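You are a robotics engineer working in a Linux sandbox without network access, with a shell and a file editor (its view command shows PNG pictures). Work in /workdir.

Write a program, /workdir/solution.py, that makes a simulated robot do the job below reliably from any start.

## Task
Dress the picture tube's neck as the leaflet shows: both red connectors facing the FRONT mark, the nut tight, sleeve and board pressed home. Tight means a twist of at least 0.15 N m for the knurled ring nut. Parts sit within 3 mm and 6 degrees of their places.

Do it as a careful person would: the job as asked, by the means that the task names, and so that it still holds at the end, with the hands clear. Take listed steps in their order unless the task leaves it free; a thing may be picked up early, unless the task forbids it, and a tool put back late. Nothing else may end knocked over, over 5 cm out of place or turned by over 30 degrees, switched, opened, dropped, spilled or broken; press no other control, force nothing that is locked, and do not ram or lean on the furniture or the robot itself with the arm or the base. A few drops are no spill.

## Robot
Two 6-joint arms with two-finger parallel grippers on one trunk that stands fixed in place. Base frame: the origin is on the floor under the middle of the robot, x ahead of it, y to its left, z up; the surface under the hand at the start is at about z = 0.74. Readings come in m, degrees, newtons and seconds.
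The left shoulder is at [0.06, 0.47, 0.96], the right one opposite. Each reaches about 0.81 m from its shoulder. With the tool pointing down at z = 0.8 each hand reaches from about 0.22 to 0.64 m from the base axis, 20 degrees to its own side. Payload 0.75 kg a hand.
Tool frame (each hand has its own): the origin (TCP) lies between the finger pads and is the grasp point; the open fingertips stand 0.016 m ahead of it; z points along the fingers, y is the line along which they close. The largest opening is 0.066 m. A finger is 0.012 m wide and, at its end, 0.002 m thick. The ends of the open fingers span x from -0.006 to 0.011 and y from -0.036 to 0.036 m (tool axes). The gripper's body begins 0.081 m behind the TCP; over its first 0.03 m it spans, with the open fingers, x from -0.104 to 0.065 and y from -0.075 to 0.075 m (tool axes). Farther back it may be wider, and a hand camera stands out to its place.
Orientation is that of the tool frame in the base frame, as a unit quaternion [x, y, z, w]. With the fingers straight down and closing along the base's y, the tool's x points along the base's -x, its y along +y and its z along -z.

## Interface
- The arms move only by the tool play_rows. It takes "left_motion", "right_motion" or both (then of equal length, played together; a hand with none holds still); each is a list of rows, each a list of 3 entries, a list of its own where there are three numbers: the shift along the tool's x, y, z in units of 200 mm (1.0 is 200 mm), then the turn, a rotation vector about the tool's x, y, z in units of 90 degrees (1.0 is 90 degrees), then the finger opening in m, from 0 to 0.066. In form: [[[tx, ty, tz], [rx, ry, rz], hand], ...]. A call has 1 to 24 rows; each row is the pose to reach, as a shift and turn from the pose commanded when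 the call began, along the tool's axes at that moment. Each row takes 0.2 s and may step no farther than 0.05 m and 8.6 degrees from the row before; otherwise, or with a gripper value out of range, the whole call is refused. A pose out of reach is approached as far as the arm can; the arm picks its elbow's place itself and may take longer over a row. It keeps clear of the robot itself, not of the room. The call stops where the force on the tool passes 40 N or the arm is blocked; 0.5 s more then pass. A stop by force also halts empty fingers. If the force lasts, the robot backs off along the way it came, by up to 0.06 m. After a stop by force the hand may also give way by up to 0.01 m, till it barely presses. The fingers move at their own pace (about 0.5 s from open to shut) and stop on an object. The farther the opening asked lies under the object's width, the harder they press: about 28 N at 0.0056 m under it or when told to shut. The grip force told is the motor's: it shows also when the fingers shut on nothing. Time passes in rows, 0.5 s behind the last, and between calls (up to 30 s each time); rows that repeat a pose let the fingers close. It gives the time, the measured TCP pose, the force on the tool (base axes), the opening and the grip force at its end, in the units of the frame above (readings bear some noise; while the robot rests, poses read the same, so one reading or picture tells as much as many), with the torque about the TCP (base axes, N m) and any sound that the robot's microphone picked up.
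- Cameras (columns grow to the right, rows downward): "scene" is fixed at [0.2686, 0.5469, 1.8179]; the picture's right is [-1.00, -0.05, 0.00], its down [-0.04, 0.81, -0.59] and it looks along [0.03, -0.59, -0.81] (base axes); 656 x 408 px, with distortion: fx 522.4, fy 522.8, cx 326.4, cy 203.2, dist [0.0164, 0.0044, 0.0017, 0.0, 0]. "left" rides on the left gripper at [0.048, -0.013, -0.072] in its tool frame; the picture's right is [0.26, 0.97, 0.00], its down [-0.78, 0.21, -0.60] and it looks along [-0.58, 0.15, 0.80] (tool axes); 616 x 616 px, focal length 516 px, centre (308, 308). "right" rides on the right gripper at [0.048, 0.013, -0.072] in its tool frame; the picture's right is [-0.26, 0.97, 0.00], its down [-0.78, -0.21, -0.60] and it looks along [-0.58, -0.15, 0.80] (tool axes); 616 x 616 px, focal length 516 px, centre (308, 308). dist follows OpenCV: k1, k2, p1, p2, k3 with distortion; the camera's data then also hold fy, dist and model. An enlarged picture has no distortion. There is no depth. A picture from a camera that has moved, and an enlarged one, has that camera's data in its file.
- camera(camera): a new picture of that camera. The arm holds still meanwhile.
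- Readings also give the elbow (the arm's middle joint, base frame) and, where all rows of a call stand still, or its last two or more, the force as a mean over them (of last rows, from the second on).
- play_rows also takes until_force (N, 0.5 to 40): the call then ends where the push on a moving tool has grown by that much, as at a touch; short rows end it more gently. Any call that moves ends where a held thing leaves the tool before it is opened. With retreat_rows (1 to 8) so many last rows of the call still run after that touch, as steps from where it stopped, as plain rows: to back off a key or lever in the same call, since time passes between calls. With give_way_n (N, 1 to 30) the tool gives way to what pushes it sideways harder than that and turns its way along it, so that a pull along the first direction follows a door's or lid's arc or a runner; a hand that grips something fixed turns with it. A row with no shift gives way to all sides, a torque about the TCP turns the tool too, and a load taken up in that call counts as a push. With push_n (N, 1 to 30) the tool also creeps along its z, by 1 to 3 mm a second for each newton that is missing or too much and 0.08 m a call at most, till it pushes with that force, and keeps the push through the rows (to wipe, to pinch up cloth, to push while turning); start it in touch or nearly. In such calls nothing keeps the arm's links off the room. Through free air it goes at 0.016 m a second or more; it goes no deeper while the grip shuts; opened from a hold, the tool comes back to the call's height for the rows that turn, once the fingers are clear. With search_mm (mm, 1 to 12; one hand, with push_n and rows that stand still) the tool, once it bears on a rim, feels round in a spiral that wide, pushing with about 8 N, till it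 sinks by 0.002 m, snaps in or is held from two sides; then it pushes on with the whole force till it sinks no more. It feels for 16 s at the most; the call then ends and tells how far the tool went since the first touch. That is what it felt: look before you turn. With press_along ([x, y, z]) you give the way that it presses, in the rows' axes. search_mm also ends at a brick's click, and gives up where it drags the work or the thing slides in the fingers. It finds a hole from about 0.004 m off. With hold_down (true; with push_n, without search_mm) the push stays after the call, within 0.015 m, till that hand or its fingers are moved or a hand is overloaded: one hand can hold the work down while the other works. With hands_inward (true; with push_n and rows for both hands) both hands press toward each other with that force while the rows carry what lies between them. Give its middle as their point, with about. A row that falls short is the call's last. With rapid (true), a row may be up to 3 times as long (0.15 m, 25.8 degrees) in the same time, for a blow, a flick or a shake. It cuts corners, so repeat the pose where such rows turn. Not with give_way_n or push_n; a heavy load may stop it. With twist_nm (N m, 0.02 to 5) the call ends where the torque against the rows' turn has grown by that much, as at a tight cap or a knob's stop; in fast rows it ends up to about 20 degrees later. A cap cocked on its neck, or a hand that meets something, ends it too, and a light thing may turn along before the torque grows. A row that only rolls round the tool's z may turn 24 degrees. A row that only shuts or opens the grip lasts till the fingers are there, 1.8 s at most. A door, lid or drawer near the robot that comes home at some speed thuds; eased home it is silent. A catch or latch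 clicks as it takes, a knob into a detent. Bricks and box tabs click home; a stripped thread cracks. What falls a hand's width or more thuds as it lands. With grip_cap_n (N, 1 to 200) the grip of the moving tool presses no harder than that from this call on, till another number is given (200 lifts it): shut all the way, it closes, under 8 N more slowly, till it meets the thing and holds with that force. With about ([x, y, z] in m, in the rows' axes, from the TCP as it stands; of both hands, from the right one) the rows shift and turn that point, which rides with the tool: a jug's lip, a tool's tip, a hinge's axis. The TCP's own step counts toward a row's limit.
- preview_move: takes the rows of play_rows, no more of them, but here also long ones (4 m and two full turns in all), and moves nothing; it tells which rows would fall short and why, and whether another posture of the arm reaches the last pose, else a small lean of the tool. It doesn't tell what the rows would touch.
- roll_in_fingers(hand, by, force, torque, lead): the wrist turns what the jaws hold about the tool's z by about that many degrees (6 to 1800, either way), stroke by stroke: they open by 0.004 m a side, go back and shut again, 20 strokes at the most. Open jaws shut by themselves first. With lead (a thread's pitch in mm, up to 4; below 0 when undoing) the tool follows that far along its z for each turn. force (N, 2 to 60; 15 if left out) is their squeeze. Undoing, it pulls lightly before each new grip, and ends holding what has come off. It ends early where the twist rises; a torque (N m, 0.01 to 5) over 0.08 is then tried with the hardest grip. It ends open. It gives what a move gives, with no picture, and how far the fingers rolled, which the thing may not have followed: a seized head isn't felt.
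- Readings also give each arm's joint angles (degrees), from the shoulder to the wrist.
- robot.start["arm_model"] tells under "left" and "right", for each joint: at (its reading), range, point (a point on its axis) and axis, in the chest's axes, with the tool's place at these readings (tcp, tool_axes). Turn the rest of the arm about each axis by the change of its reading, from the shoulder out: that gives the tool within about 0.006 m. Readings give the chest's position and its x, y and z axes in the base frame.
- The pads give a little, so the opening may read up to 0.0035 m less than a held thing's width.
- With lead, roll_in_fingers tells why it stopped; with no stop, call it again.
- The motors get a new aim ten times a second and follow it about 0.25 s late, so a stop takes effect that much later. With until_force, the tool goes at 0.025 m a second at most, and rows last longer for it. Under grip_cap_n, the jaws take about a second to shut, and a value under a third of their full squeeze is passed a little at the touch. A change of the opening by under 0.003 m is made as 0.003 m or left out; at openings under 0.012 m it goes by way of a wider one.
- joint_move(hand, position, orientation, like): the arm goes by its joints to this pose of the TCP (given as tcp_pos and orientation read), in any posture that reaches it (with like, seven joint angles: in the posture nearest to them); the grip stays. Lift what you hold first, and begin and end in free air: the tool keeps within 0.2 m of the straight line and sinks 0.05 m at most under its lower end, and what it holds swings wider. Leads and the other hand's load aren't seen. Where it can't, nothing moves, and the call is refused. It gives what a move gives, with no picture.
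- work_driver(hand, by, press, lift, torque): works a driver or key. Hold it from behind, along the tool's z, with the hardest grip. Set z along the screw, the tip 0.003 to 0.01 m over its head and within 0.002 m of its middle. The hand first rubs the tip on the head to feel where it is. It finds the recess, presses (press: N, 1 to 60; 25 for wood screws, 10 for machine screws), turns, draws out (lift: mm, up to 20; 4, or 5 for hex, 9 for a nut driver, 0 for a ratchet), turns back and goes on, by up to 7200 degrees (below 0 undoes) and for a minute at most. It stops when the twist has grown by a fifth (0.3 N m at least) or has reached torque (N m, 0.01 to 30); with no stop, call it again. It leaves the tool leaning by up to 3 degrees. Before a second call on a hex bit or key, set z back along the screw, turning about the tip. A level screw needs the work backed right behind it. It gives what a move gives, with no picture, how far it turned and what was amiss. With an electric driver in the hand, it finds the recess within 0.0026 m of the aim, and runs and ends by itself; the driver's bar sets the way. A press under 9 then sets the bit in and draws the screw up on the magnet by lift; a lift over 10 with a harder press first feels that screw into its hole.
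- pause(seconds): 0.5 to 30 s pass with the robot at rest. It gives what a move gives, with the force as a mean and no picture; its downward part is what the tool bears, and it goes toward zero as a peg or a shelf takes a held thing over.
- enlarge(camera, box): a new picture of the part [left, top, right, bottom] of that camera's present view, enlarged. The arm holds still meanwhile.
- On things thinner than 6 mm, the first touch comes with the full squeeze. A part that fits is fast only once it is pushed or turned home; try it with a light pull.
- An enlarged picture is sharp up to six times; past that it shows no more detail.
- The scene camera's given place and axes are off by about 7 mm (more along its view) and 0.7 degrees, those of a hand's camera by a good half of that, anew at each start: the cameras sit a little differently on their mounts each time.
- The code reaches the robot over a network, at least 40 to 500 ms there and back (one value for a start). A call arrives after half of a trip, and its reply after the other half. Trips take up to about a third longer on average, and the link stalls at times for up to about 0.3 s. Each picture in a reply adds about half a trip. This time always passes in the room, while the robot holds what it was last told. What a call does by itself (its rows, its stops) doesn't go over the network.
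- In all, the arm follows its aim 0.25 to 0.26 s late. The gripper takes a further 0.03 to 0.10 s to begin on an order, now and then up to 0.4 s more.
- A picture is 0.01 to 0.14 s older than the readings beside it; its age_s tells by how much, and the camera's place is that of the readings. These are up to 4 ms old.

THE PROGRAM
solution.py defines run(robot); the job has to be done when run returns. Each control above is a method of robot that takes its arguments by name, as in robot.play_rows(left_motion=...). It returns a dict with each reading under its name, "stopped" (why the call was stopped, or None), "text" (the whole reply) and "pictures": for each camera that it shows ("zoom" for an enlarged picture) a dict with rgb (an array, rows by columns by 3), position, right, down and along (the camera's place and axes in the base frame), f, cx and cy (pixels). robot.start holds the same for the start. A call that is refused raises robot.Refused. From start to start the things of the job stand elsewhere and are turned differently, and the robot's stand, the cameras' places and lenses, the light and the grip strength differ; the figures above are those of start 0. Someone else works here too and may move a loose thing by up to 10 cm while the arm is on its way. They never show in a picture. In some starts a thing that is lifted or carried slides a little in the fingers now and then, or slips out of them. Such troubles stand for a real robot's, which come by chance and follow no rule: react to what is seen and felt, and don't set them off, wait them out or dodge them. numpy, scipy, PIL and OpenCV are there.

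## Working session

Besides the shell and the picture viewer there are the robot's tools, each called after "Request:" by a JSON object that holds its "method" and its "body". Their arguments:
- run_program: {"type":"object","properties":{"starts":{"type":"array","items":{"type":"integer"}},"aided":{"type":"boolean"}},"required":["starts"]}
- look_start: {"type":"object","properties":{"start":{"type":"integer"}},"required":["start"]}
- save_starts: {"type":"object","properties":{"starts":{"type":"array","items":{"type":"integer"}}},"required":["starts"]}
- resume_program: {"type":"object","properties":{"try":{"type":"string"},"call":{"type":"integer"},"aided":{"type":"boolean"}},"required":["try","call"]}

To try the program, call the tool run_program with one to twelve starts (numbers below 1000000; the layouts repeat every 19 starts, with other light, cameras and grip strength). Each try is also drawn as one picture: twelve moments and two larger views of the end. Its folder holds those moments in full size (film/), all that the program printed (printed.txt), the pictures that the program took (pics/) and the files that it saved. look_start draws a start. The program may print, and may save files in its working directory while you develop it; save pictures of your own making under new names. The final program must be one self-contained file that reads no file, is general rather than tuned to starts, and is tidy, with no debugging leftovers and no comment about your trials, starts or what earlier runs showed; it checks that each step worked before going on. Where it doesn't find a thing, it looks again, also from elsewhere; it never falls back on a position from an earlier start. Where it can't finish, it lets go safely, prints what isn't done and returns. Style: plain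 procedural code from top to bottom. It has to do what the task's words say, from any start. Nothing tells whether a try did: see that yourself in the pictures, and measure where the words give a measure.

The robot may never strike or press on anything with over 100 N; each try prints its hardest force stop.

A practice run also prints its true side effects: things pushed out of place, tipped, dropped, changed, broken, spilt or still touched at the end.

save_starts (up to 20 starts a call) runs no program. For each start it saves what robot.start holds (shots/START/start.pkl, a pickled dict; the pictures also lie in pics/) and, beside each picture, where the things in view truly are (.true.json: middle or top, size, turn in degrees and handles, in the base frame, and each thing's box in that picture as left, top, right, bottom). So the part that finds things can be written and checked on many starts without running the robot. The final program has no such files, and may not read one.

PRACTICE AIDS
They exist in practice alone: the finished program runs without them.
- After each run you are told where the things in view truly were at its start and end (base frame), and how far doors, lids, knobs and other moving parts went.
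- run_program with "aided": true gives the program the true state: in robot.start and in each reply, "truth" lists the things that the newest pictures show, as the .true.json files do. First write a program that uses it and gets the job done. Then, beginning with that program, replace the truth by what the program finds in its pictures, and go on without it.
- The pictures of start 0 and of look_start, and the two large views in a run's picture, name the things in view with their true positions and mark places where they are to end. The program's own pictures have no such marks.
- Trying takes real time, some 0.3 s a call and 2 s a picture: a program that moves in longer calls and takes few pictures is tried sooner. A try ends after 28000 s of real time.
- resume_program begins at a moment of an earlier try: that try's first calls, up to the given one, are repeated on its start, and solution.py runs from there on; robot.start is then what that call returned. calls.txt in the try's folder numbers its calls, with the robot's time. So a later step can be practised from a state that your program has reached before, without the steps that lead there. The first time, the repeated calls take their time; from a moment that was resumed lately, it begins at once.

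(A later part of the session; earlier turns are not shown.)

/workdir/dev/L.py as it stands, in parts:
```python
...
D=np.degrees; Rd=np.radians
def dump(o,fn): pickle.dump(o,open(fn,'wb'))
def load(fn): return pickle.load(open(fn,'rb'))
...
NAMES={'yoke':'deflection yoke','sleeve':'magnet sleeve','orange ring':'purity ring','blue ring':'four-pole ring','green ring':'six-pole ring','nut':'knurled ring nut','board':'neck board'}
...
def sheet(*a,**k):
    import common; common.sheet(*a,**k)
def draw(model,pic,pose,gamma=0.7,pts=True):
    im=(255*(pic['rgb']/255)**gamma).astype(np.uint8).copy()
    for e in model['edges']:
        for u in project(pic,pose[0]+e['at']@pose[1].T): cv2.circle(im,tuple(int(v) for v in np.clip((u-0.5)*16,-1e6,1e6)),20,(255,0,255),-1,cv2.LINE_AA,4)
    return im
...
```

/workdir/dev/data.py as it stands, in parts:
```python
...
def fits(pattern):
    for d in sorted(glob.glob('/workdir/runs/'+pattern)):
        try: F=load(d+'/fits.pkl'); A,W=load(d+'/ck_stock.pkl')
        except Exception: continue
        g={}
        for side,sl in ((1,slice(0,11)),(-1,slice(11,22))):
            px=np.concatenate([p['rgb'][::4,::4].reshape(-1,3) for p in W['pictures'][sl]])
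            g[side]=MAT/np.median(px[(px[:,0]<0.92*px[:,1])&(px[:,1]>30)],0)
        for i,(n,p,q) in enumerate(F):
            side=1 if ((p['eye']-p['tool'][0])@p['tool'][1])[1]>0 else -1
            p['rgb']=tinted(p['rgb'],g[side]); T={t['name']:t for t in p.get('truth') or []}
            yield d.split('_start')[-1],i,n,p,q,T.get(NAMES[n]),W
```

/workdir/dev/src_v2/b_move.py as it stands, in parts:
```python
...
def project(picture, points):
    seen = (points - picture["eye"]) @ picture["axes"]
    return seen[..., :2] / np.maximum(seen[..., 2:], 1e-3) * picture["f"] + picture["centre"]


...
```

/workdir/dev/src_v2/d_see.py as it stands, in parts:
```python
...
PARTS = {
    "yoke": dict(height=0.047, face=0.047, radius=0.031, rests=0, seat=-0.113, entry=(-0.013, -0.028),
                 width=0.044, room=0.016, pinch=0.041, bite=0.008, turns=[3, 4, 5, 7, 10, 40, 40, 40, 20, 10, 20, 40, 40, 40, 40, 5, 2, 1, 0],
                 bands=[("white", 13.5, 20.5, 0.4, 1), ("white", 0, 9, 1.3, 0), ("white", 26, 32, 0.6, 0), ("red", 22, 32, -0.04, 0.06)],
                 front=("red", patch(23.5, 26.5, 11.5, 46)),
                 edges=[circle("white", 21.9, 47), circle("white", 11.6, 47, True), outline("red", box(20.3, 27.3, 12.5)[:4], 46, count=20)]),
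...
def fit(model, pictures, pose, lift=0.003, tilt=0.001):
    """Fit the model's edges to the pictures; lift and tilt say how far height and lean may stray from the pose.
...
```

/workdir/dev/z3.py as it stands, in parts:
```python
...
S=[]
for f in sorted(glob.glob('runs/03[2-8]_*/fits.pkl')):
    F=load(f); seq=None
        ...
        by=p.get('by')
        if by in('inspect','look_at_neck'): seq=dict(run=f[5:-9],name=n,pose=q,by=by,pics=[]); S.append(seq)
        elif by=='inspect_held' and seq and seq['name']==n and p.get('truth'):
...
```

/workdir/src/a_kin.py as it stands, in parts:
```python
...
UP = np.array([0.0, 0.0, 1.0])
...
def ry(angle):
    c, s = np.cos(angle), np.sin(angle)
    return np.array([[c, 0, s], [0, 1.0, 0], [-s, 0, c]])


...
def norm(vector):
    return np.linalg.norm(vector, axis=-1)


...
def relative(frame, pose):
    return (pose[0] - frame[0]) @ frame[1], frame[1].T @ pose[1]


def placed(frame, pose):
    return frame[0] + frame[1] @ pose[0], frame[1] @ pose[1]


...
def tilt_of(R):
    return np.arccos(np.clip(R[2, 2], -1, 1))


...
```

View /workdir/pics/a.png

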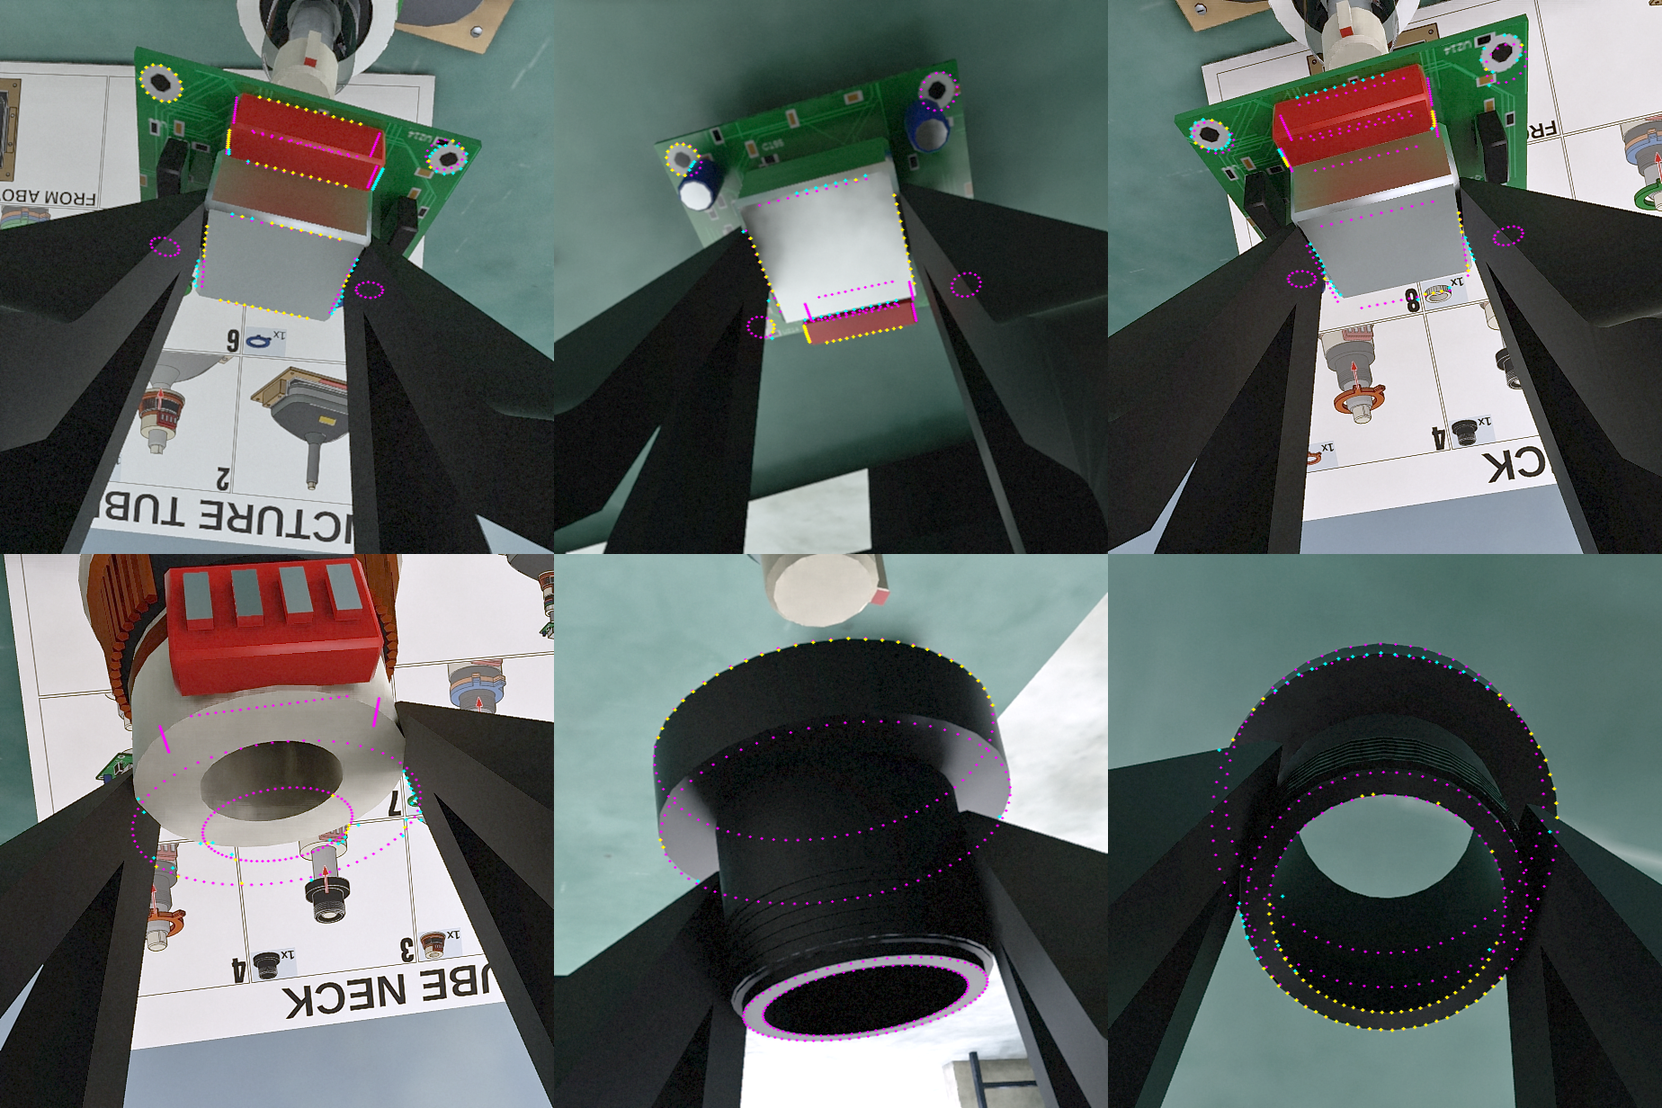

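```bash
cd /workdir; cat > dev/z7.py <<'E'
import sys; sys.path.insert(0,'/workdir/dev')
from L import *
SIG=float(sys.argv[2]); PEN=float(sys.argv[3]); FLOOR=float(sys.argv[4])
def grain(picture,point,blur):
    sigma=blur*picture['f']/norm(point-picture['eye'])
    smooth=cv2.GaussianBlur(np.sqrt(picture['rgb'].astype(np.float32)+2),(0,0),1.5)
    gx,gy=(cv2.Sobel(smooth,-1,a,1-a,scale=1/8) for a in (1,0))
    g=np.dstack([(gx*gx-gy*gy).sum(2),(2*gx*gy).sum(2),(gx*gx+gy*gy).sum(2)])
    g=cv2.GaussianBlur(g,(0,0),1.0)
    g=g[...,:2]/(g[...,2:]+FLOOR**2)
    return cv2.GaussianBlur(g,(0,0),sigma)
def support(model,picture,g,pose,shifts):
    p,R=pose
    at,off,along=(np.concatenate([e[k] for e in model['edges']])@R.T for k in ('at','off','along'))
    side=np.concatenate([np.full(len(e['at']),e['side']) for e in model['edges']])
    use=side*np.sum(off*(p+at-picture['eye']),1)<=0
    at,along=p+at[use],along[use]
    t=project(picture,at+1e-4*along)-project(picture,at); a=2*np.arctan2(t[:,1],t[:,0])
    uv=(project(picture,at+shifts[:,None])-0.5).astype(np.float32)
    s=cv2.remap(g,uv[...,0],uv[...,1],cv2.INTER_LINEAR)
    return -(s[...,0]*np.cos(a)+s[...,1]*np.sin(a)).mean(1)
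def slid(model,picture,held):
    tool=picture['tool']; g=grain(picture,placed(tool,held)[0]+model['face']*UP,SIG)
    st=np.arange(-0.008,0.0081,0.0005); sh=np.stack(np.broadcast_arrays(st[:,None],0,st),-1).reshape(-1,3)
    best=(-9,); pivot=0.013*UP
    for w in Rd(np.arange(-24,25,2)):
        pose=placed(tool,placed((pivot-ry(w)@pivot,ry(w)),held))
        s=support(model,picture,g,pose,sh@tool[1].T)
        if abs(w)<1e-6: s0=s[len(s)//2]
        c=s*(1-PEN*np.sqrt(np.hypot(norm(sh)/0.005,w/0.2))); k=c.argmax()
        if c[k]>best[0]: best=c[k],(pose[0]+tool[1]@sh[k],pose[1]),s[k],D(w),sh[k]*1000
    return best[1:]+(s0,)
S=load('dev/held.pkl'); rows=[]; t0=time.time()
for s in S[int(sys.argv[1])::2]:
    model=PARTS[s['name']]; held=relative(s['pics'][0]['tool'],s['pose']); e0=None
    if s['run']=='038_start56' and s['name']=='board': s['pics']=s['pics'][:5]
    for k,p in enumerate(s['pics']):
        p=dict(p); p['rgb']=cv2.imdecode(p['rgb'],1); t=p['truth']
        if not t: continue
        tl=min(t['tilt'],180-t['tilt'])
        if k==0:
            q,sup=fit(model,[p],placed(p['tool'],held),0.001,0.002 if tl<3 else 0.1); w,sh,s0=0,np.zeros(3),0
        else: q,sup,w,sh,s0=slid(model,p,held)
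        e=(q[0]+q[1][:,2]*model['height']/2-t['centre'])*1000
        if e0 is None: e0=q[1].T@e
        rows.append((s['run'],s['name'],p['i'],k,tl,D(tilt_of(q[1]))-tl,e-q[1]@e0,sup,s0,w,sh))
        held=relative(p['tool'],q)
dump(rows,'dev/rows%s.pkl'%sys.argv[1]); print(time.time()-t0)
E
cat > dev/z8.py <<'E'
import sys; sys.path.insert(0,'/workdir/dev')
from L import *
R=sorted(load('dev/rows0.pkl')+load('dev/rows1.pkl'),key=lambda r:(r[1],r[0],r[2]))
for n in PARTS:
    r=[x for x in R if x[1]==n and x[3]]; e=np.array([x[5] for x in r]); d=np.array([x[6] for x in r])
    print(n,len(r),'tilt rms %.1f'%np.sqrt((e**2).mean()),'pos rms',np.sqrt((d**2).mean(0)).round(1),'support',np.percentile([x[7] for x in r],[0,10,50]).round(2),'moved',sum(abs(x[9])>0.1 or norm(x[10])>0.1 for x in r))
    for x in r:
        if abs(x[5])>=3 or norm(x[6])>3: print('   ',x[0],x[2],x[3],'true',x[4],'err %.1f'%x[5],x[6].round(1),'sup %.2f %.2f swing %.0f'%x[7:10],x[10].round(1))
E
export OMP_NUM_THREADS=1; python3 dev/z7.py 0 0.0003 0.15 0.08 & python3 dev/z7.py 1 0.0003 0.15 0.08; wait; python3 dev/z8.py
```

```text
92.37502193450928
94.96578407287598
yoke 112 tilt rms 2.3 pos rms [3.3 2.6 1.7] support [0.45 0.62 0.82] moved 14
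    032_start42 4 2 true 0 err 1.0 [-2.7 -0.8 -1.6] sup 0.87 0.87 swing 0 [0. 0. 0.]
    032_start42 9 2 true 1 err -0.1 [-3.9 -2.4 -0.6] sup 0.79 0.79 swing 0 [0. 0. 0.]
    032_start44 4 2 true 0 err 1.1 [ 9.4 -0.3 -3.6] sup 0.85 0.85 swing 0 [0. 0. 0.]
    032_start44 9 2 true 1 err -0.3 [3.5 1.4 1.8] sup 0.80 0.80 swing 0 [0. 0. 0.]
    034_start23 5 2 true 1 err 0.1 [-3.2  0.7  0.4] sup 0.74 -0.03 swing 0 [7. 0. 8.]
    034_start23 12 2 true 1 err -0.3 [-3.3 -0.6  0.3] sup 0.62 0.58 swing 0 [0.  0.  0.5]
    034_start44 4 2 true 2 err -0.2 [ 0.7  4.3 -2.9] sup 0.87 0.87 swing 0 [0. 0. 0.]
    034_start44 12 2 true 1 err -0.1 [-0.2 -4.   1.8] sup 0.83 0.83 swing 0 [0. 0. 0.]
    034_start44 17 2 true 1 err -0.7 [ 4.9 -6.8 -0.1] sup 0.74 0.74 swing 0 [0. 0. 0.]
    034_start44 18 3 true 3 err -1.7 [ 6.3 -6.8 -0.3] sup 0.55 0.48 swing 2 [-0.5  0.   1. ]
    034_start49 10 3 true 3 err -0.2 [ 2.4 -1.8 -0.2] sup 0.66 0.20 swing 8 [-0.5  0.   1.5]
    034_start49 12 5 true 18 err -1.0 [ 4.2 -0.4 -1.4] sup 0.68 0.34 swing 4 [-0.5  0.   1.5]
    034_start49 14 7 true 4 err 23.7 [  3.5   2.9 -15.4] sup 0.59 0.27 swing 12 [-0.5  0.   7. ]
    038_start44 4 2 true 2 err -0.1 [-0.7  5.1 -1.6] sup 0.69 0.64 swing 0 [0.  0.  0.5]
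    038_start44 9 2 true 1 err -0.4 [ 6.4 -5.6  2.1] sup 0.76 0.76 swing 0 [0. 0. 0.]
    038_start44 10 3 true 1 err -0.5 [ 8.2 -5.4  1.5] sup 0.55 0.55 swing 0 [0. 0. 0.]
    038_start50 4 2 true 1 err -1.0 [-0.8 10.5  1.8] sup 0.85 0.85 swing 0 [0. 0. 0.]
    038_start50 9 2 true 0 err 0.1 [-4.2  6.9  0.2] sup 0.84 0.84 swing 0 [0. 0. 0.]
    038_start50 10 3 true 1 err 0.1 [-4.9  6.8  0.1] sup 0.65 0.65 swing 0 [0. 0. 0.]
    038_start52 4 2 true 0 err 0.1 [-14.3   3.6   0.4] sup 0.84 0.84 swing 0 [0. 0. 0.]
    038_start52 5 3 true 0 err 0.6 [-14.8   2.8  -0. ] sup 0.66 0.66 swing 0 [0. 0. 0.]
    038_start53 4 2 true 1 err 0.0 [-7.5  6.5  1.5] sup 0.86 0.86 swing 0 [0. 0. 0.]
    038_start53 5 3 true 1 err -0.4 [-5.9  5.3  0.7] sup 0.65 0.65 swing 0 [0. 0. 0.]
    038_start54 4 2 true 1 err -0.1 [10.5  7.7  1.3] sup 0.69 0.69 swing 0 [0. 0. 0.]
    038_start54 5 3 true 1 err -0.8 [9.8 8.  1.3] sup 0.55 0.55 swing 0 [0. 0. 0.]
sleeve 83 tilt rms 0.4 pos rms [2.1 2.  0.8] support [0.45 0.55 0.67] moved 7
    032_start44 15 2 true 1 err -0.9 [-2.1 -3.3 -1.3] sup 0.70 0.70 swing 0 [0. 0. 0.]
    032_start44 16 3 true 1 err -0.8 [-2.3 -3.6 -1.4] sup 0.69 0.69 swing 0 [0. 0. 0.]
    032_start45 10 2 true 0 err 0.6 [ 1.3 -4.7 -1.7] sup 0.76 0.76 swing 0 [0. 0. 0.]
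    032_start45 11 3 true 5 err 0.6 [ 1.4 -4.4 -1.5] sup 0.66 0.24 swing -16 [-1.   0.  -0.5]
    032_start47 10 2 true 1 err -0.6 [ 2.9 -3.4  2. ] sup 0.64 0.64 swing 0 [0. 0. 0.]
    032_start47 15 2 true 0 err 0.7 [-3.5 -3.8 -0.6] sup 0.56 0.56 swing 0 [0. 0. 0.]
    032_start51 15 2 true 0 err 0.2 [ 1.  -2.9 -0.2] sup 0.72 0.72 swing 0 [0. 0. 0.]
    034_start26 15 2 true 1 err -0.0 [ 5.  -6.6 -0.8] sup 0.77 0.77 swing 0 [0. 0. 0.]
    034_start26 16 3 true 9 err -0.4 [ 4.9 -5.7 -1.7] sup 0.70 0.16 swing -16 [-1.  0. -1.]
    034_start44 24 2 true 1 err -0.6 [-3.  -3.4 -1.3] sup 0.72 0.72 swing 0 [0. 0. 0.]
    034_start45 11 2 true 0 err 0.2 [ 2.5 -4.  -0.9] sup 0.76 0.76 swing 0 [0. 0. 0.]
    038_start44 16 2 true 1 err -0.7 [-2.9 -3.5 -1.1] sup 0.69 0.69 swing 0 [0. 0. 0.]
    038_start44 17 3 true 1 err -0.7 [-2.5 -3.4 -0.8] sup 0.66 0.66 swing 0 [0. 0. 0.]
    038_start44 18 4 true 2 err 0.1 [-3.  -3.4 -1.2] sup 0.66 0.34 swing -4 [-1.   0.   0.5]
    038_start44 19 5 true 5 err -1.0 [-2.2 -3.6 -1.3] sup 0.68 0.58 swing 4 [0. 0. 0.]
    038_start50 16 2 true 0 err 0.2 [ 8.6  1.1 -0.1] sup 0.55 0.55 swing 0 [0. 0. 0.]
    038_start52 11 2 true 1 err 0.2 [0.2 4.  0.6] sup 0.67 0.67 swing 0 [0. 0. 0.]
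    038_start52 12 3 true 1 err -0.0 [-0.1  3.5  0.9] sup 0.66 0.66 swing 0 [0. 0. 0.]
    038_start54 11 2 true 1 err -0.4 [7.8 2.6 1.5] sup 0.70 0.70 swing 0 [0. 0. 0.]
    038_start54 12 3 true 2 err -1.5 [8.8 3.3 0.6] sup 0.68 0.68 swing 0 [0. 0. 0.]
orange ring 92 tilt rms 1.4 pos rms [1.9 1.6 1. ] support [0.28 0.49 0.76] moved 13
    032_start45 17 2 true 1 err -0.2 [-0.2  5.4  0.6] sup 0.76 0.76 swing 0 [0. 0. 0.]
    032_start51 22 2 true 1 err 1.1 [2.8 0.2 1.7] sup 0.61 0.31 swing 2 [0. 0. 5.]
    034_start26 29 4 true 0 err 0.8 [-1.7  2.8 -0.4] sup 0.32 0.32 swing 0 [0. 0. 0.]
    034_start45 17 2 true 1 err 0.3 [8.1 7.9 0.9] sup 0.83 0.83 swing 0 [0. 0. 0.]
    034_start45 22 2 true 1 err -0.6 [ 4.7 -5.  -0.1] sup 0.85 0.85 swing 0 [0. 0. 0.]
    034_start45 23 3 true 1 err -0.3 [ 5.3 -4.9 -0.4] sup 0.85 0.85 swing 0 [0. 0. 0.]
    034_start45 24 4 true 0 err 0.8 [ 5.1 -4.9  0.3] sup 0.55 0.55 swing 0 [0. 0. 0.]
    034_start47 22 2 true 0 err 6.6 [ 1.5 -0.6  3.3] sup 0.58 0.42 swing 6 [-1.   0.   0.5]
    034_start47 23 3 true 0 err 7.3 [ 1.5 -1.2  3.4] sup 0.30 0.30 swing 0 [0. 0. 0.]
    034_start56 23 1 true 9 err -3.3 [0.7 0.  4.2] sup 0.41 -0.08 swing 4 [-0.5  0.  -5.5]
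    038_start44 30 2 true 1 err -0.0 [ 5.8 -1.2  0. ] sup 0.85 0.85 swing 0 [0. 0. 0.]
    038_start44 35 2 true 1 err -0.6 [ 1.9 -5.   0.6] sup 0.72 0.72 swing 0 [0. 0. 0.]
    038_start50 22 2 true 1 err 0.1 [-3.   0.2  0.5] sup 0.84 0.84 swing 0 [0. 0. 0.]
    038_start50 23 3 true 1 err -0.2 [-3.3 -1.1 -0.7] sup 0.49 0.49 swing 0 [0. 0. 0.]
    038_start52 23 2 true 0 err 0.3 [-1.9 -1.1 -3.5] sup 0.77 0.77 swing 0 [0. 0. 0.]
    038_start52 24 3 true 1 err -0.8 [-2.4 -1.6 -3.4] sup 0.40 0.40 swing 0 [0. 0. 0.]
    038_start54 23 2 true 1 err -0.3 [-5.   1.4 -0.9] sup 0.79 0.79 swing 0 [0. 0. 0.]
    038_start54 24 3 true 0 err 0.6 [-6.   1.3 -1. ] sup 0.39 0.39 swing 0 [0. 0. 0.]
    038_start56 21 1 true 24 err 3.8 [ 0.5 -0.4 -0.4] sup 0.85 0.85 swing 0 [0. 0. 0.]
    038_start56 34 3 true 11 err 3.9 [ 2.1 -1.8 -0.3] sup 0.50 0.18 swing -16 [0.  0.  0.5]
blue ring 68 tilt rms 0.8 pos rms [1.2 1.  0.8] support [0.33 0.47 0.77] moved 9
    032_start42 28 2 true 1 err 4.0 [ 4.8  2.9 -5.1] sup 0.33 0.12 swing -6 [0.5 0.  6. ]
    038_start50 29 2 true 1 err 0.2 [ 2.6 -3.6  0.2] sup 0.80 0.80 swing 0 [0. 0. 0.]
    038_start50 30 3 true 1 err -0.0 [ 2.8 -4.2 -0.2] sup 0.47 0.47 swing 0 [0. 0. 0.]
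    038_start54 35 2 true 1 err -0.6 [ 3.2  1.2 -1.3] sup 0.77 0.77 swing 0 [0. 0. 0.]
    038_start54 36 3 true 0 err 0.4 [ 2.8  0.4 -1.9] sup 0.48 0.48 swing 0 [0. 0. 0.]
green ring 76 tilt rms 0.8 pos rms [1.4 3.3 0.8] support [0.31 0.52 0.77] moved 9
    032_start45 29 2 true 1 err -0.5 [-0.1  3.3  0.7] sup 0.77 0.77 swing 0 [0. 0. 0.]
    032_start51 35 3 true 0 err 0.1 [2.7 0.9 1. ] sup 0.70 0.70 swing 0 [0. 0. 0.]
    034_start26 47 2 true 1 err -0.3 [-0.3  5.1  0.8] sup 0.81 0.81 swing 0 [0. 0. 0.]
    034_start26 48 3 true 1 err 0.3 [0.2 4.8 0.3] sup 0.80 0.80 swing 0 [0. 0. 0.]
    034_start26 49 4 true 1 err 0.2 [-0.5  4.7 -0.4] sup 0.76 0.76 swing 0 [0. 0. 0.]
    034_start26 50 5 true 1 err -0.4 [ 0.   5.  -0.3] sup 0.48 0.42 swing -2 [0. 0. 0.]
    034_start43 32 3 true 4 err 3.3 [-0.9  0.2 -1.4] sup 0.43 0.34 swing -8 [-0.5  0.   1. ]
    034_start45 37 2 true 1 err -0.5 [-1.6  3.9  0.3] sup 0.76 0.76 swing 0 [0. 0. 0.]
    034_start45 38 3 true 7 err -0.6 [-1.3  4.2 -1.2] sup 0.73 0.31 swing 6 [-0.5  0.   1. ]
    034_start45 39 4 true 1 err -0.1 [-2.1  5.3 -0.5] sup 0.43 0.43 swing 0 [0. 0. 0.]
    038_start50 42 3 true 0 err 0.2 [-0.1 -1.5  3.4] sup 0.57 0.57 swing 0 [0. 0. 0.]
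    038_start52 42 2 true 1 err -0.2 [-3.5 -4.5  0.4] sup 0.70 0.70 swing 0 [0. 0. 0.]
    038_start52 47 2 true 1 err -0.2 [-1.4  5.1  0. ] sup 0.79 0.79 swing 0 [0. 0. 0.]
    038_start52 48 3 true 0 err 0.7 [-1.2  4.5 -0.2] sup 0.54 0.54 swing 0 [0. 0. 0.]
    038_start54 47 2 true 1 err 0.2 [ 5.1 16.9 -0.2] sup 0.73 0.73 swing 0 [0. 0. 0.]
    038_start54 48 3 true 1 err 1.8 [ 5.4 16.7 -1.3] sup 0.58 0.51 swing -4 [0. 0. 1.]
nut 56 tilt rms 0.3 pos rms [2.4 1.5 0.8] support [0.62 0.66 0.8 ] moved 3
    032_start42 40 2 true 0 err 0.0 [-2.9  1.4  0.8] sup 0.66 0.66 swing 0 [0. 0. 0.]
    032_start42 41 3 true 1 err -0.5 [-3.2  1.2  0.9] sup 0.67 0.67 swing 0 [0. 0. 0.]
    032_start44 40 2 true 1 err -0.5 [-0.7 -5.   0.8] sup 0.62 0.62 swing 0 [0. 0. 0.]
    034_start23 46 2 true 1 err -0.1 [-4.   1.7  1.6] sup 0.64 0.64 swing 0 [0. 0. 0.]
    035_start23 4 2 true 2 err -0.5 [-3.3  1.1  1.2] sup 0.68 0.68 swing 0 [0. 0. 0.]
    035_start23 5 3 true 1 err -0.4 [-3.5  0.3  1.7] sup 0.65 0.52 swing 0 [-0.5  0.   0. ]
    035_start23 6 4 true 2 err 0.1 [-3.9  0.8  1.1] sup 0.65 0.52 swing 2 [0. 0. 0.]
    036_start23 4 2 true 1 err -0.2 [-4.1  1.2  0.7] sup 0.65 0.65 swing 0 [0. 0. 0.]
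    038_start52 54 2 true 2 err -0.2 [-13.    7.3   0.9] sup 0.75 0.75 swing 0 [0. 0. 0.]
    038_start54 54 2 true 1 err -0.3 [-3.1  3.4 -1.2] sup 0.84 0.84 swing 0 [0. 0. 0.]
board 113 tilt rms 0.9 pos rms [2.6 3.2 0.7] support [0.47 0.5  0.6 ] moved 12
    032_start40 41 2 true 1 err 4.0 [-3.1 -0.4  1.7] sup 0.74 0.67 swing -4 [ 0.5  0.  -0.5]
    032_start41 41 2 true 1 err -0.1 [1.5 3.8 1. ] sup 0.67 0.67 swing 0 [0. 0. 0.]
    032_start41 46 2 true 1 err -0.6 [-1.9  5.6 -0.6] sup 0.66 0.66 swing 0 [0. 0. 0.]
    032_start42 48 2 true 3 err 1.5 [-4.3 -0.5  0.5] sup 0.65 0.57 swing -4 [0.5 0.  0.5]
    032_start42 53 2 true 2 err 0.0 [-2.7  0.5  1.6] sup 0.62 0.15 swing 0 [1. 0. 2.]
    032_start44 47 2 true 0 err 1.4 [ 8.  -1.5 -0.8] sup 0.69 0.69 swing 0 [0. 0. 0.]
    032_start44 52 2 true 1 err 0.5 [5.6 0.2 1.1] sup 0.65 0.65 swing 0 [0. 0. 0.]
    032_start44 53 3 true 2 err 0.5 [ 5.5 -0.2  1.2] sup 0.65 0.65 swing 0 [0. 0. 0.]
    032_start45 42 2 true 2 err -0.0 [ 1.5  5.9 -0.2] sup 0.68 0.68 swing 0 [0. 0. 0.]
    032_start45 47 2 true 1 err -0.3 [ 9.8 -3.7  0.1] sup 0.69 0.69 swing 0 [0. 0. 0.]
    034_start23 53 2 true 5 err -0.9 [-3.2  0.1 -0.2] sup 0.61 0.61 swing 0 [0. 0. 0.]
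    034_start23 58 2 true 2 err -0.3 [-3.1 -4.3 -0.1] sup 0.64 0.64 swing 0 [0. 0. 0.]
    034_start23 59 3 true 2 err -0.0 [-3.6 -3.6  0.4] sup 0.66 0.66 swing 0 [0. 0. 0.]
    034_start23 60 4 true 2 err -0.1 [-3.6 -3.6 -0.1] sup 0.65 0.65 swing 0 [0. 0. 0.]
    034_start26 68 2 true 6 err -1.6 [ 6.9 -5.7  0.6] sup 0.50 0.24 swing 2 [0.5 0.  2. ]
    034_start26 69 3 true 3 err -1.1 [ 6.2 -5.5  0.6] sup 0.52 0.52 swing 0 [0. 0. 0.]
    034_start26 70 4 true 2 err -1.0 [ 6.7 -6.   0.4] sup 0.53 0.53 swing 0 [0. 0. 0.]
    034_start26 71 5 true 2 err -0.4 [ 6.8 -5.6 -0.1] sup 0.52 0.52 swing 0 [0. 0. 0.]
    034_start41 52 2 true 2 err -0.7 [-3.7  3.4 -0.4] sup 0.53 0.53 swing 0 [0. 0. 0.]
    034_start45 52 2 true 1 err 0.4 [ 0.7 -3.4 -0.5] sup 0.58 0.58 swing 0 [0. 0. 0.]
    034_start45 57 2 true 2 err 0.3 [ 1.7 -3.1  0.7] sup 0.60 0.60 swing 0 [0. 0. 0.]
    034_start45 58 3 true 4 err 0.6 [ 1.7 -3.1  0.9] sup 0.59 0.59 swing 0 [0. 0. 0.]
    034_start45 59 4 true 2 err 0.3 [ 1.4 -2.8  0.6] sup 0.60 0.60 swing 0 [0. 0. 0.]
    034_start45 60 5 true 5 err -0.1 [ 1.6 -3.4  0.2] sup 0.58 0.58 swing 0 [0. 0. 0.]
    038_start50 55 2 true 1 err 0.5 [-3.6  8.  -0.1] sup 0.57 0.57 swing 0 [0. 0. 0.]
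    038_start50 60 2 true 1 err -0.3 [ 5.1 13.5 -0.6] sup 0.71 0.71 swing 0 [0. 0. 0.]
    038_start52 61 2 true 1 err 2.1 [-6.2  9.5  0.3] sup 0.68 0.68 swing 0 [0. 0. 0.]
    038_start52 67 2 true 2 err -1.1 [-5.4 -4.8  0.9] sup 0.64 0.03 swing 2 [2.  0.  3.5]
    038_start54 61 2 true 2 err -0.9 [-7.3  1.8  0.7] sup 0.67 0.67 swing 0 [0. 0. 0.]
    038_start54 66 2 true 3 err -0.3 [ 4.7 13.1  1.4] sup 0.51 0.51 swing 0 [0. 0. 0.]
    038_start54 67 3 true 3 err 0.5 [ 5.7 13.   1.3] sup 0.52 0.52 swing 0 [0. 0. 0.]
    038_start56 80 3 true 9 err 1.3 [-0.2 -3.  -0.6] sup 0.58 0.58 swing 0 [0. 0. 0.]
    038_start56 81 4 true 1 err 1.4 [-1.5 -3.2  0.3] sup 0.63 0.48 swing -10 [ 0.5  0.  -4. ]
```

```bash
cd /workdir; python3 dev/z6.py 034_start47:21 034_start47:22 032_start42:28 034_start43:32 032_start40:41 034_start26:29 | cut -c1-200
```

```text
034_start47 21 {'name': 'purity ring', 'centre': [0.419, -0.449, 0.796], 'size': [0.044, 0.051, 0.004], 'yaw': -77.0, 'tilt': 1, 'foot_top_z': [0.794, 0.798]} [ 0.4209 -0.4503  0.791 ] ['ora  0.31(18)
034_start47 22 {'name': 'purity ring', 'centre': [0.404, -0.16, 0.972], 'size': [0.044, 0.051, 0.004], 'yaw': -85.0, 'tilt': 0, 'foot_top_z': [0.97, 0.974]} [ 0.4059 -0.1631  0.9706] ['ora  0.05(19)',
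032_start42 28 {'name': 'four-pole ring', 'centre': [0.45, -0.01, 0.964], 'size': [0.044, 0.051, 0.004], 'yaw': -78.0, 'tilt': 1, 'foot_top_z': [0.961, 0.966]} [ 0.4551 -0.0101  0.9626] ['blu  0.50(8)
034_start43 32 {'name': 'six-pole ring', 'centre': [0.354, -0.161, 0.906], 'size': [0.044, 0.051, 0.004], 'yaw': -79.0, 'tilt': 4, 'foot_top_z': [0.902, 0.91]} [ 0.3576 -0.1597  0.9072] ['gre  0.07(18
032_start40 41 {'name': 'neck board', 'centre': [0.252, -0.003, 0.912], 'size': [0.056, 0.05, 0.028], 'yaw': 89.0, 'tilt': 1, 'foot_top_z': [0.898, 0.926]} [ 0.2513 -0.0027  0.8991] ['ste  0.03(48)', 
034_start26 29 {'name': 'purity ring', 'centre': [0.385, -0.187, 0.898], 'size': [0.044, 0.051, 0.004], 'yaw': -135.0, 'tilt': 0, 'foot_top_z': [0.896, 0.9]} [ 0.3944 -0.1881  0.8977] ['ora  0.48(21)'
```

View /workdir/pics/a.png

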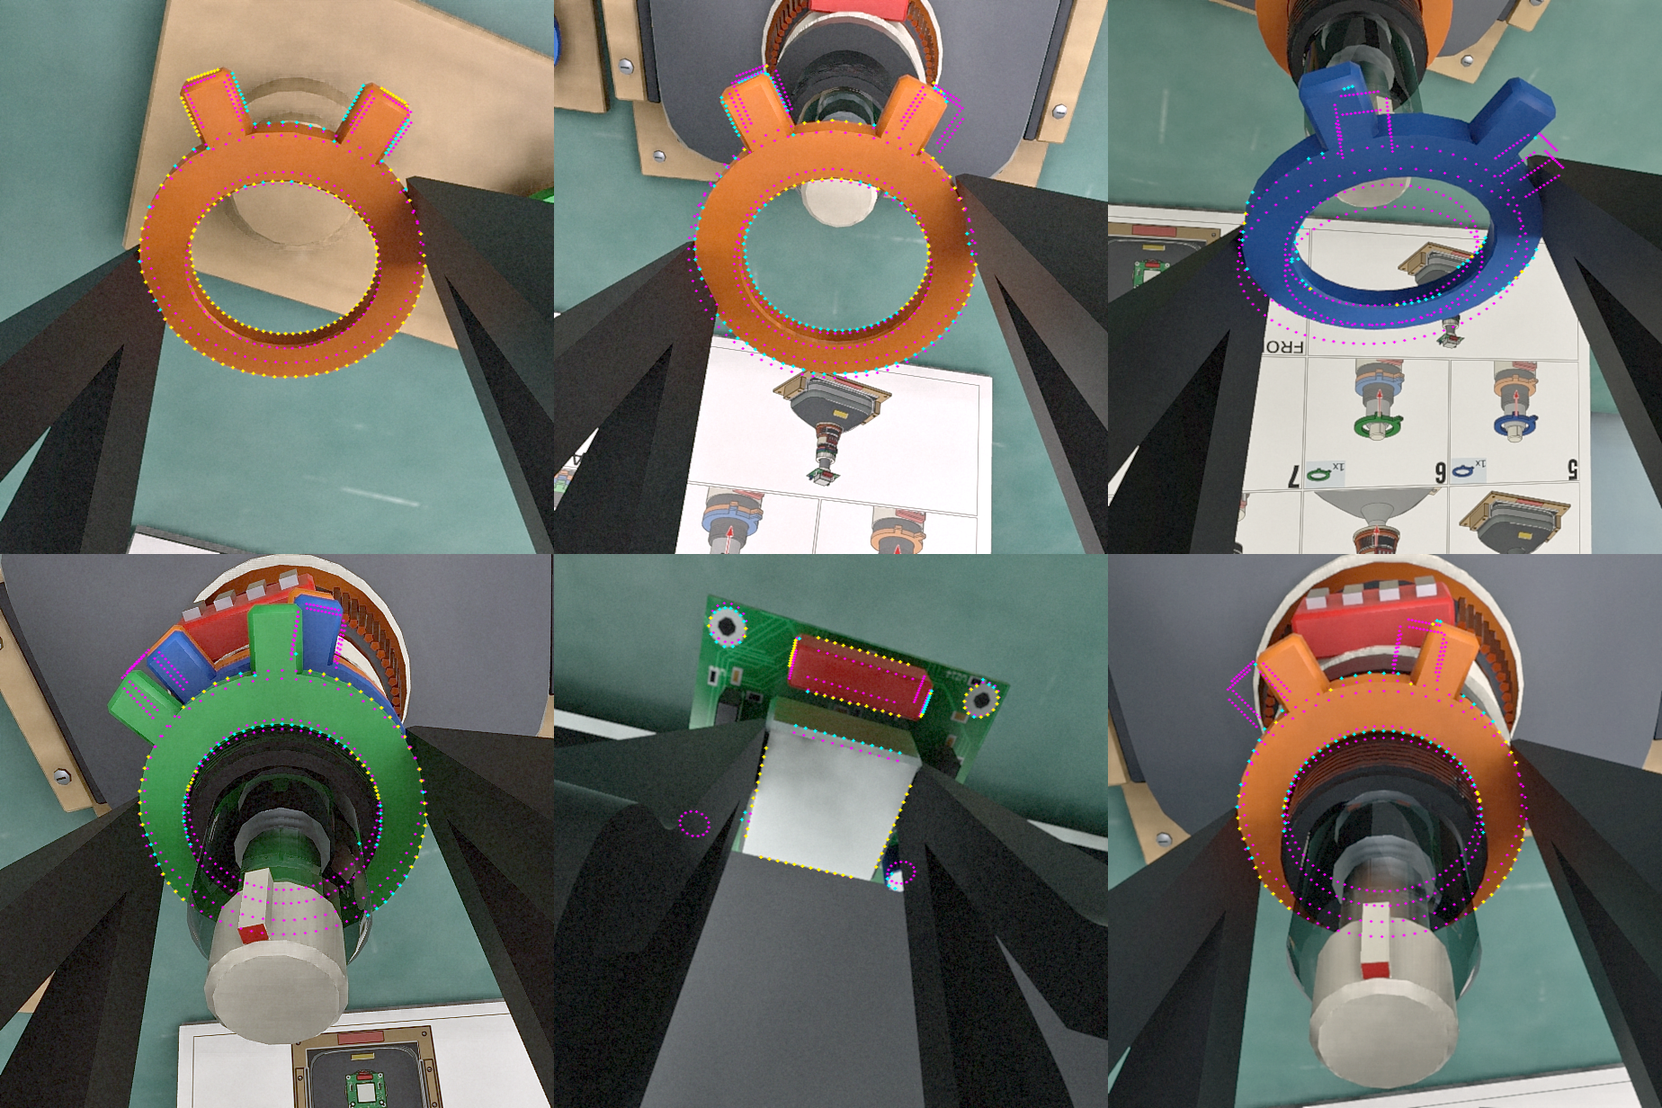

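```bash
cd /workdir; cat > dev/z9.py <<'E'
import sys; sys.path.insert(0,'/workdir/dev')
from L import *
import glob
S=[]
for f in sorted(glob.glob('runs/03[2-8]_*/fits.pkl')):
    F=load(f)
    try: W=load(f.replace('fits','ck_stock'))[1]
    except Exception: continue
    for i,(n,p,q) in enumerate(F):
        if p.get('by')=='look_at_neck' and p.get('truth'):
            t=[t for t in p['truth'] if t['name']==NAMES[n]]
            p=dict(p); p['rgb']=cv2.imencode('.png',p['rgb'])[1]; p['truth']=t[0] if t else None
            S.append(dict(run=f[5:-9],i=i,name=n,pic=p,old=q,tube=W['tube']))
dump(S,'dev/neck.pkl'); print(len(S))
ims=[]; seen=set()
for s in S:
    p=dict(s['pic']); p['rgb']=cv2.imdecode(p['rgb'],1); t=p['truth']
    if s['run'] in('038_start42','038_start44','038_start49','038_start54') and s['name']=='orange ring':
        key=(s['run'],tuple(p['eye'].round(2)),round(p['f'],-1))
        if key in seen: continue
        seen.add(key); print(len(ims),s['run'],s['i'],t and (t['centre'],t['yaw'],t['tilt'])); ims.append(draw(PARTS[s['name']],p,s['old']))
sheet(ims[:12],'pics/a.png',4,0.65)
E
python3 dev/z9.py
```

```text
305
0 038_start42 35 ([0.454, -0.01, 0.908], -86.0, 22)
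1 038_start42 36 ([0.454, -0.01, 0.908], -86.0, 22)
2 038_start42 37 ([0.454, -0.01, 0.908], -86.0, 22)
3 038_start42 49 ([0.454, -0.01, 0.908], -86.0, 22)
4 038_start42 62 ([0.454, -0.01, 0.908], -86.0, 22)
5 038_start42 63 ([0.454, -0.01, 0.908], -86.0, 22)
6 038_start42 64 ([0.454, -0.01, 0.908], -86.0, 22)
7 038_start42 69 ([0.454, -0.01, 0.908], -86.0, 22)
8 038_start42 70 ([0.454, -0.01, 0.908], -86.0, 22)
9 038_start44 39 ([0.455, -0.01, 0.891], -94.0, 0)
10 038_start44 40 ([0.455, -0.01, 0.891], -94.0, 0)
11 038_start44 41 ([0.455, -0.01, 0.891], -94.0, 0)
12 038_start44 44 ([0.455, -0.01, 0.891], -94.0, 0)
13 038_start44 45 ([0.455, -0.01, 0.891], -94.0, 0)
14 038_start44 46 ([0.455, -0.01, 0.891], -94.0, 0)
15 038_start44 49 ([0.455, -0.01, 0.891], -94.0, 0)
16 038_start44 50 ([0.455, -0.01, 0.891], -94.0, 0)
17 038_start44 51 ([0.455, -0.01, 0.891], -94.0, 0)
18 038_start44 55 ([0.455, -0.01, 0.891], -94.0, 0)
19 038_start44 56 ([0.455, -0.01, 0.891], -94.0, 0)
20 038_start44 57 ([0.455, -0.01, 0.891], -94.0, 0)
21 038_start44 60 ([0.455, -0.01, 0.891], -94.0, 0)
22 038_start44 61 ([0.455, -0.01, 0.891], -94.0, 0)
23 038_start44 62 ([0.455, -0.01, 0.891], -94.0, 0)
24 038_start44 65 ([0.455, -0.01, 0.891], -94.0, 0)
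25 038_start44 66 ([0.455, -0.01, 0.891], -94.0, 0)
26 038_start44 67 ([0.455, -0.01, 0.891], -94.0, 0)
27 038_start49 36 ([0.504, -0.06, 0.908], -90.0, 15)
28 038_start49 40 ([0.504, -0.06, 0.908], -90.0, 15)
29 038_start49 41 ([0.504, -0.06, 0.908], -90.0, 15)
30 038_start49 42 ([0.504, -0.06, 0.908], -90.0, 15)
31 038_start49 52 ([0.504, -0.06, 0.908], -90.0, 15)
32 038_start49 53 ([0.504, -0.06, 0.908], -90.0, 15)
33 038_start49 54 ([0.504, -0.06, 0.908], -90.0, 15)
34 038_start49 58 ([0.504, -0.06, 0.908], -90.0, 15)
35 038_start49 59 ([0.504, -0.06, 0.908], -90.0, 15)
36 038_start49 60 ([0.504, -0.06, 0.908], -90.0, 15)
37 038_start54 25 ([0.354, -0.109, 0.891], -97.0, 0)
```

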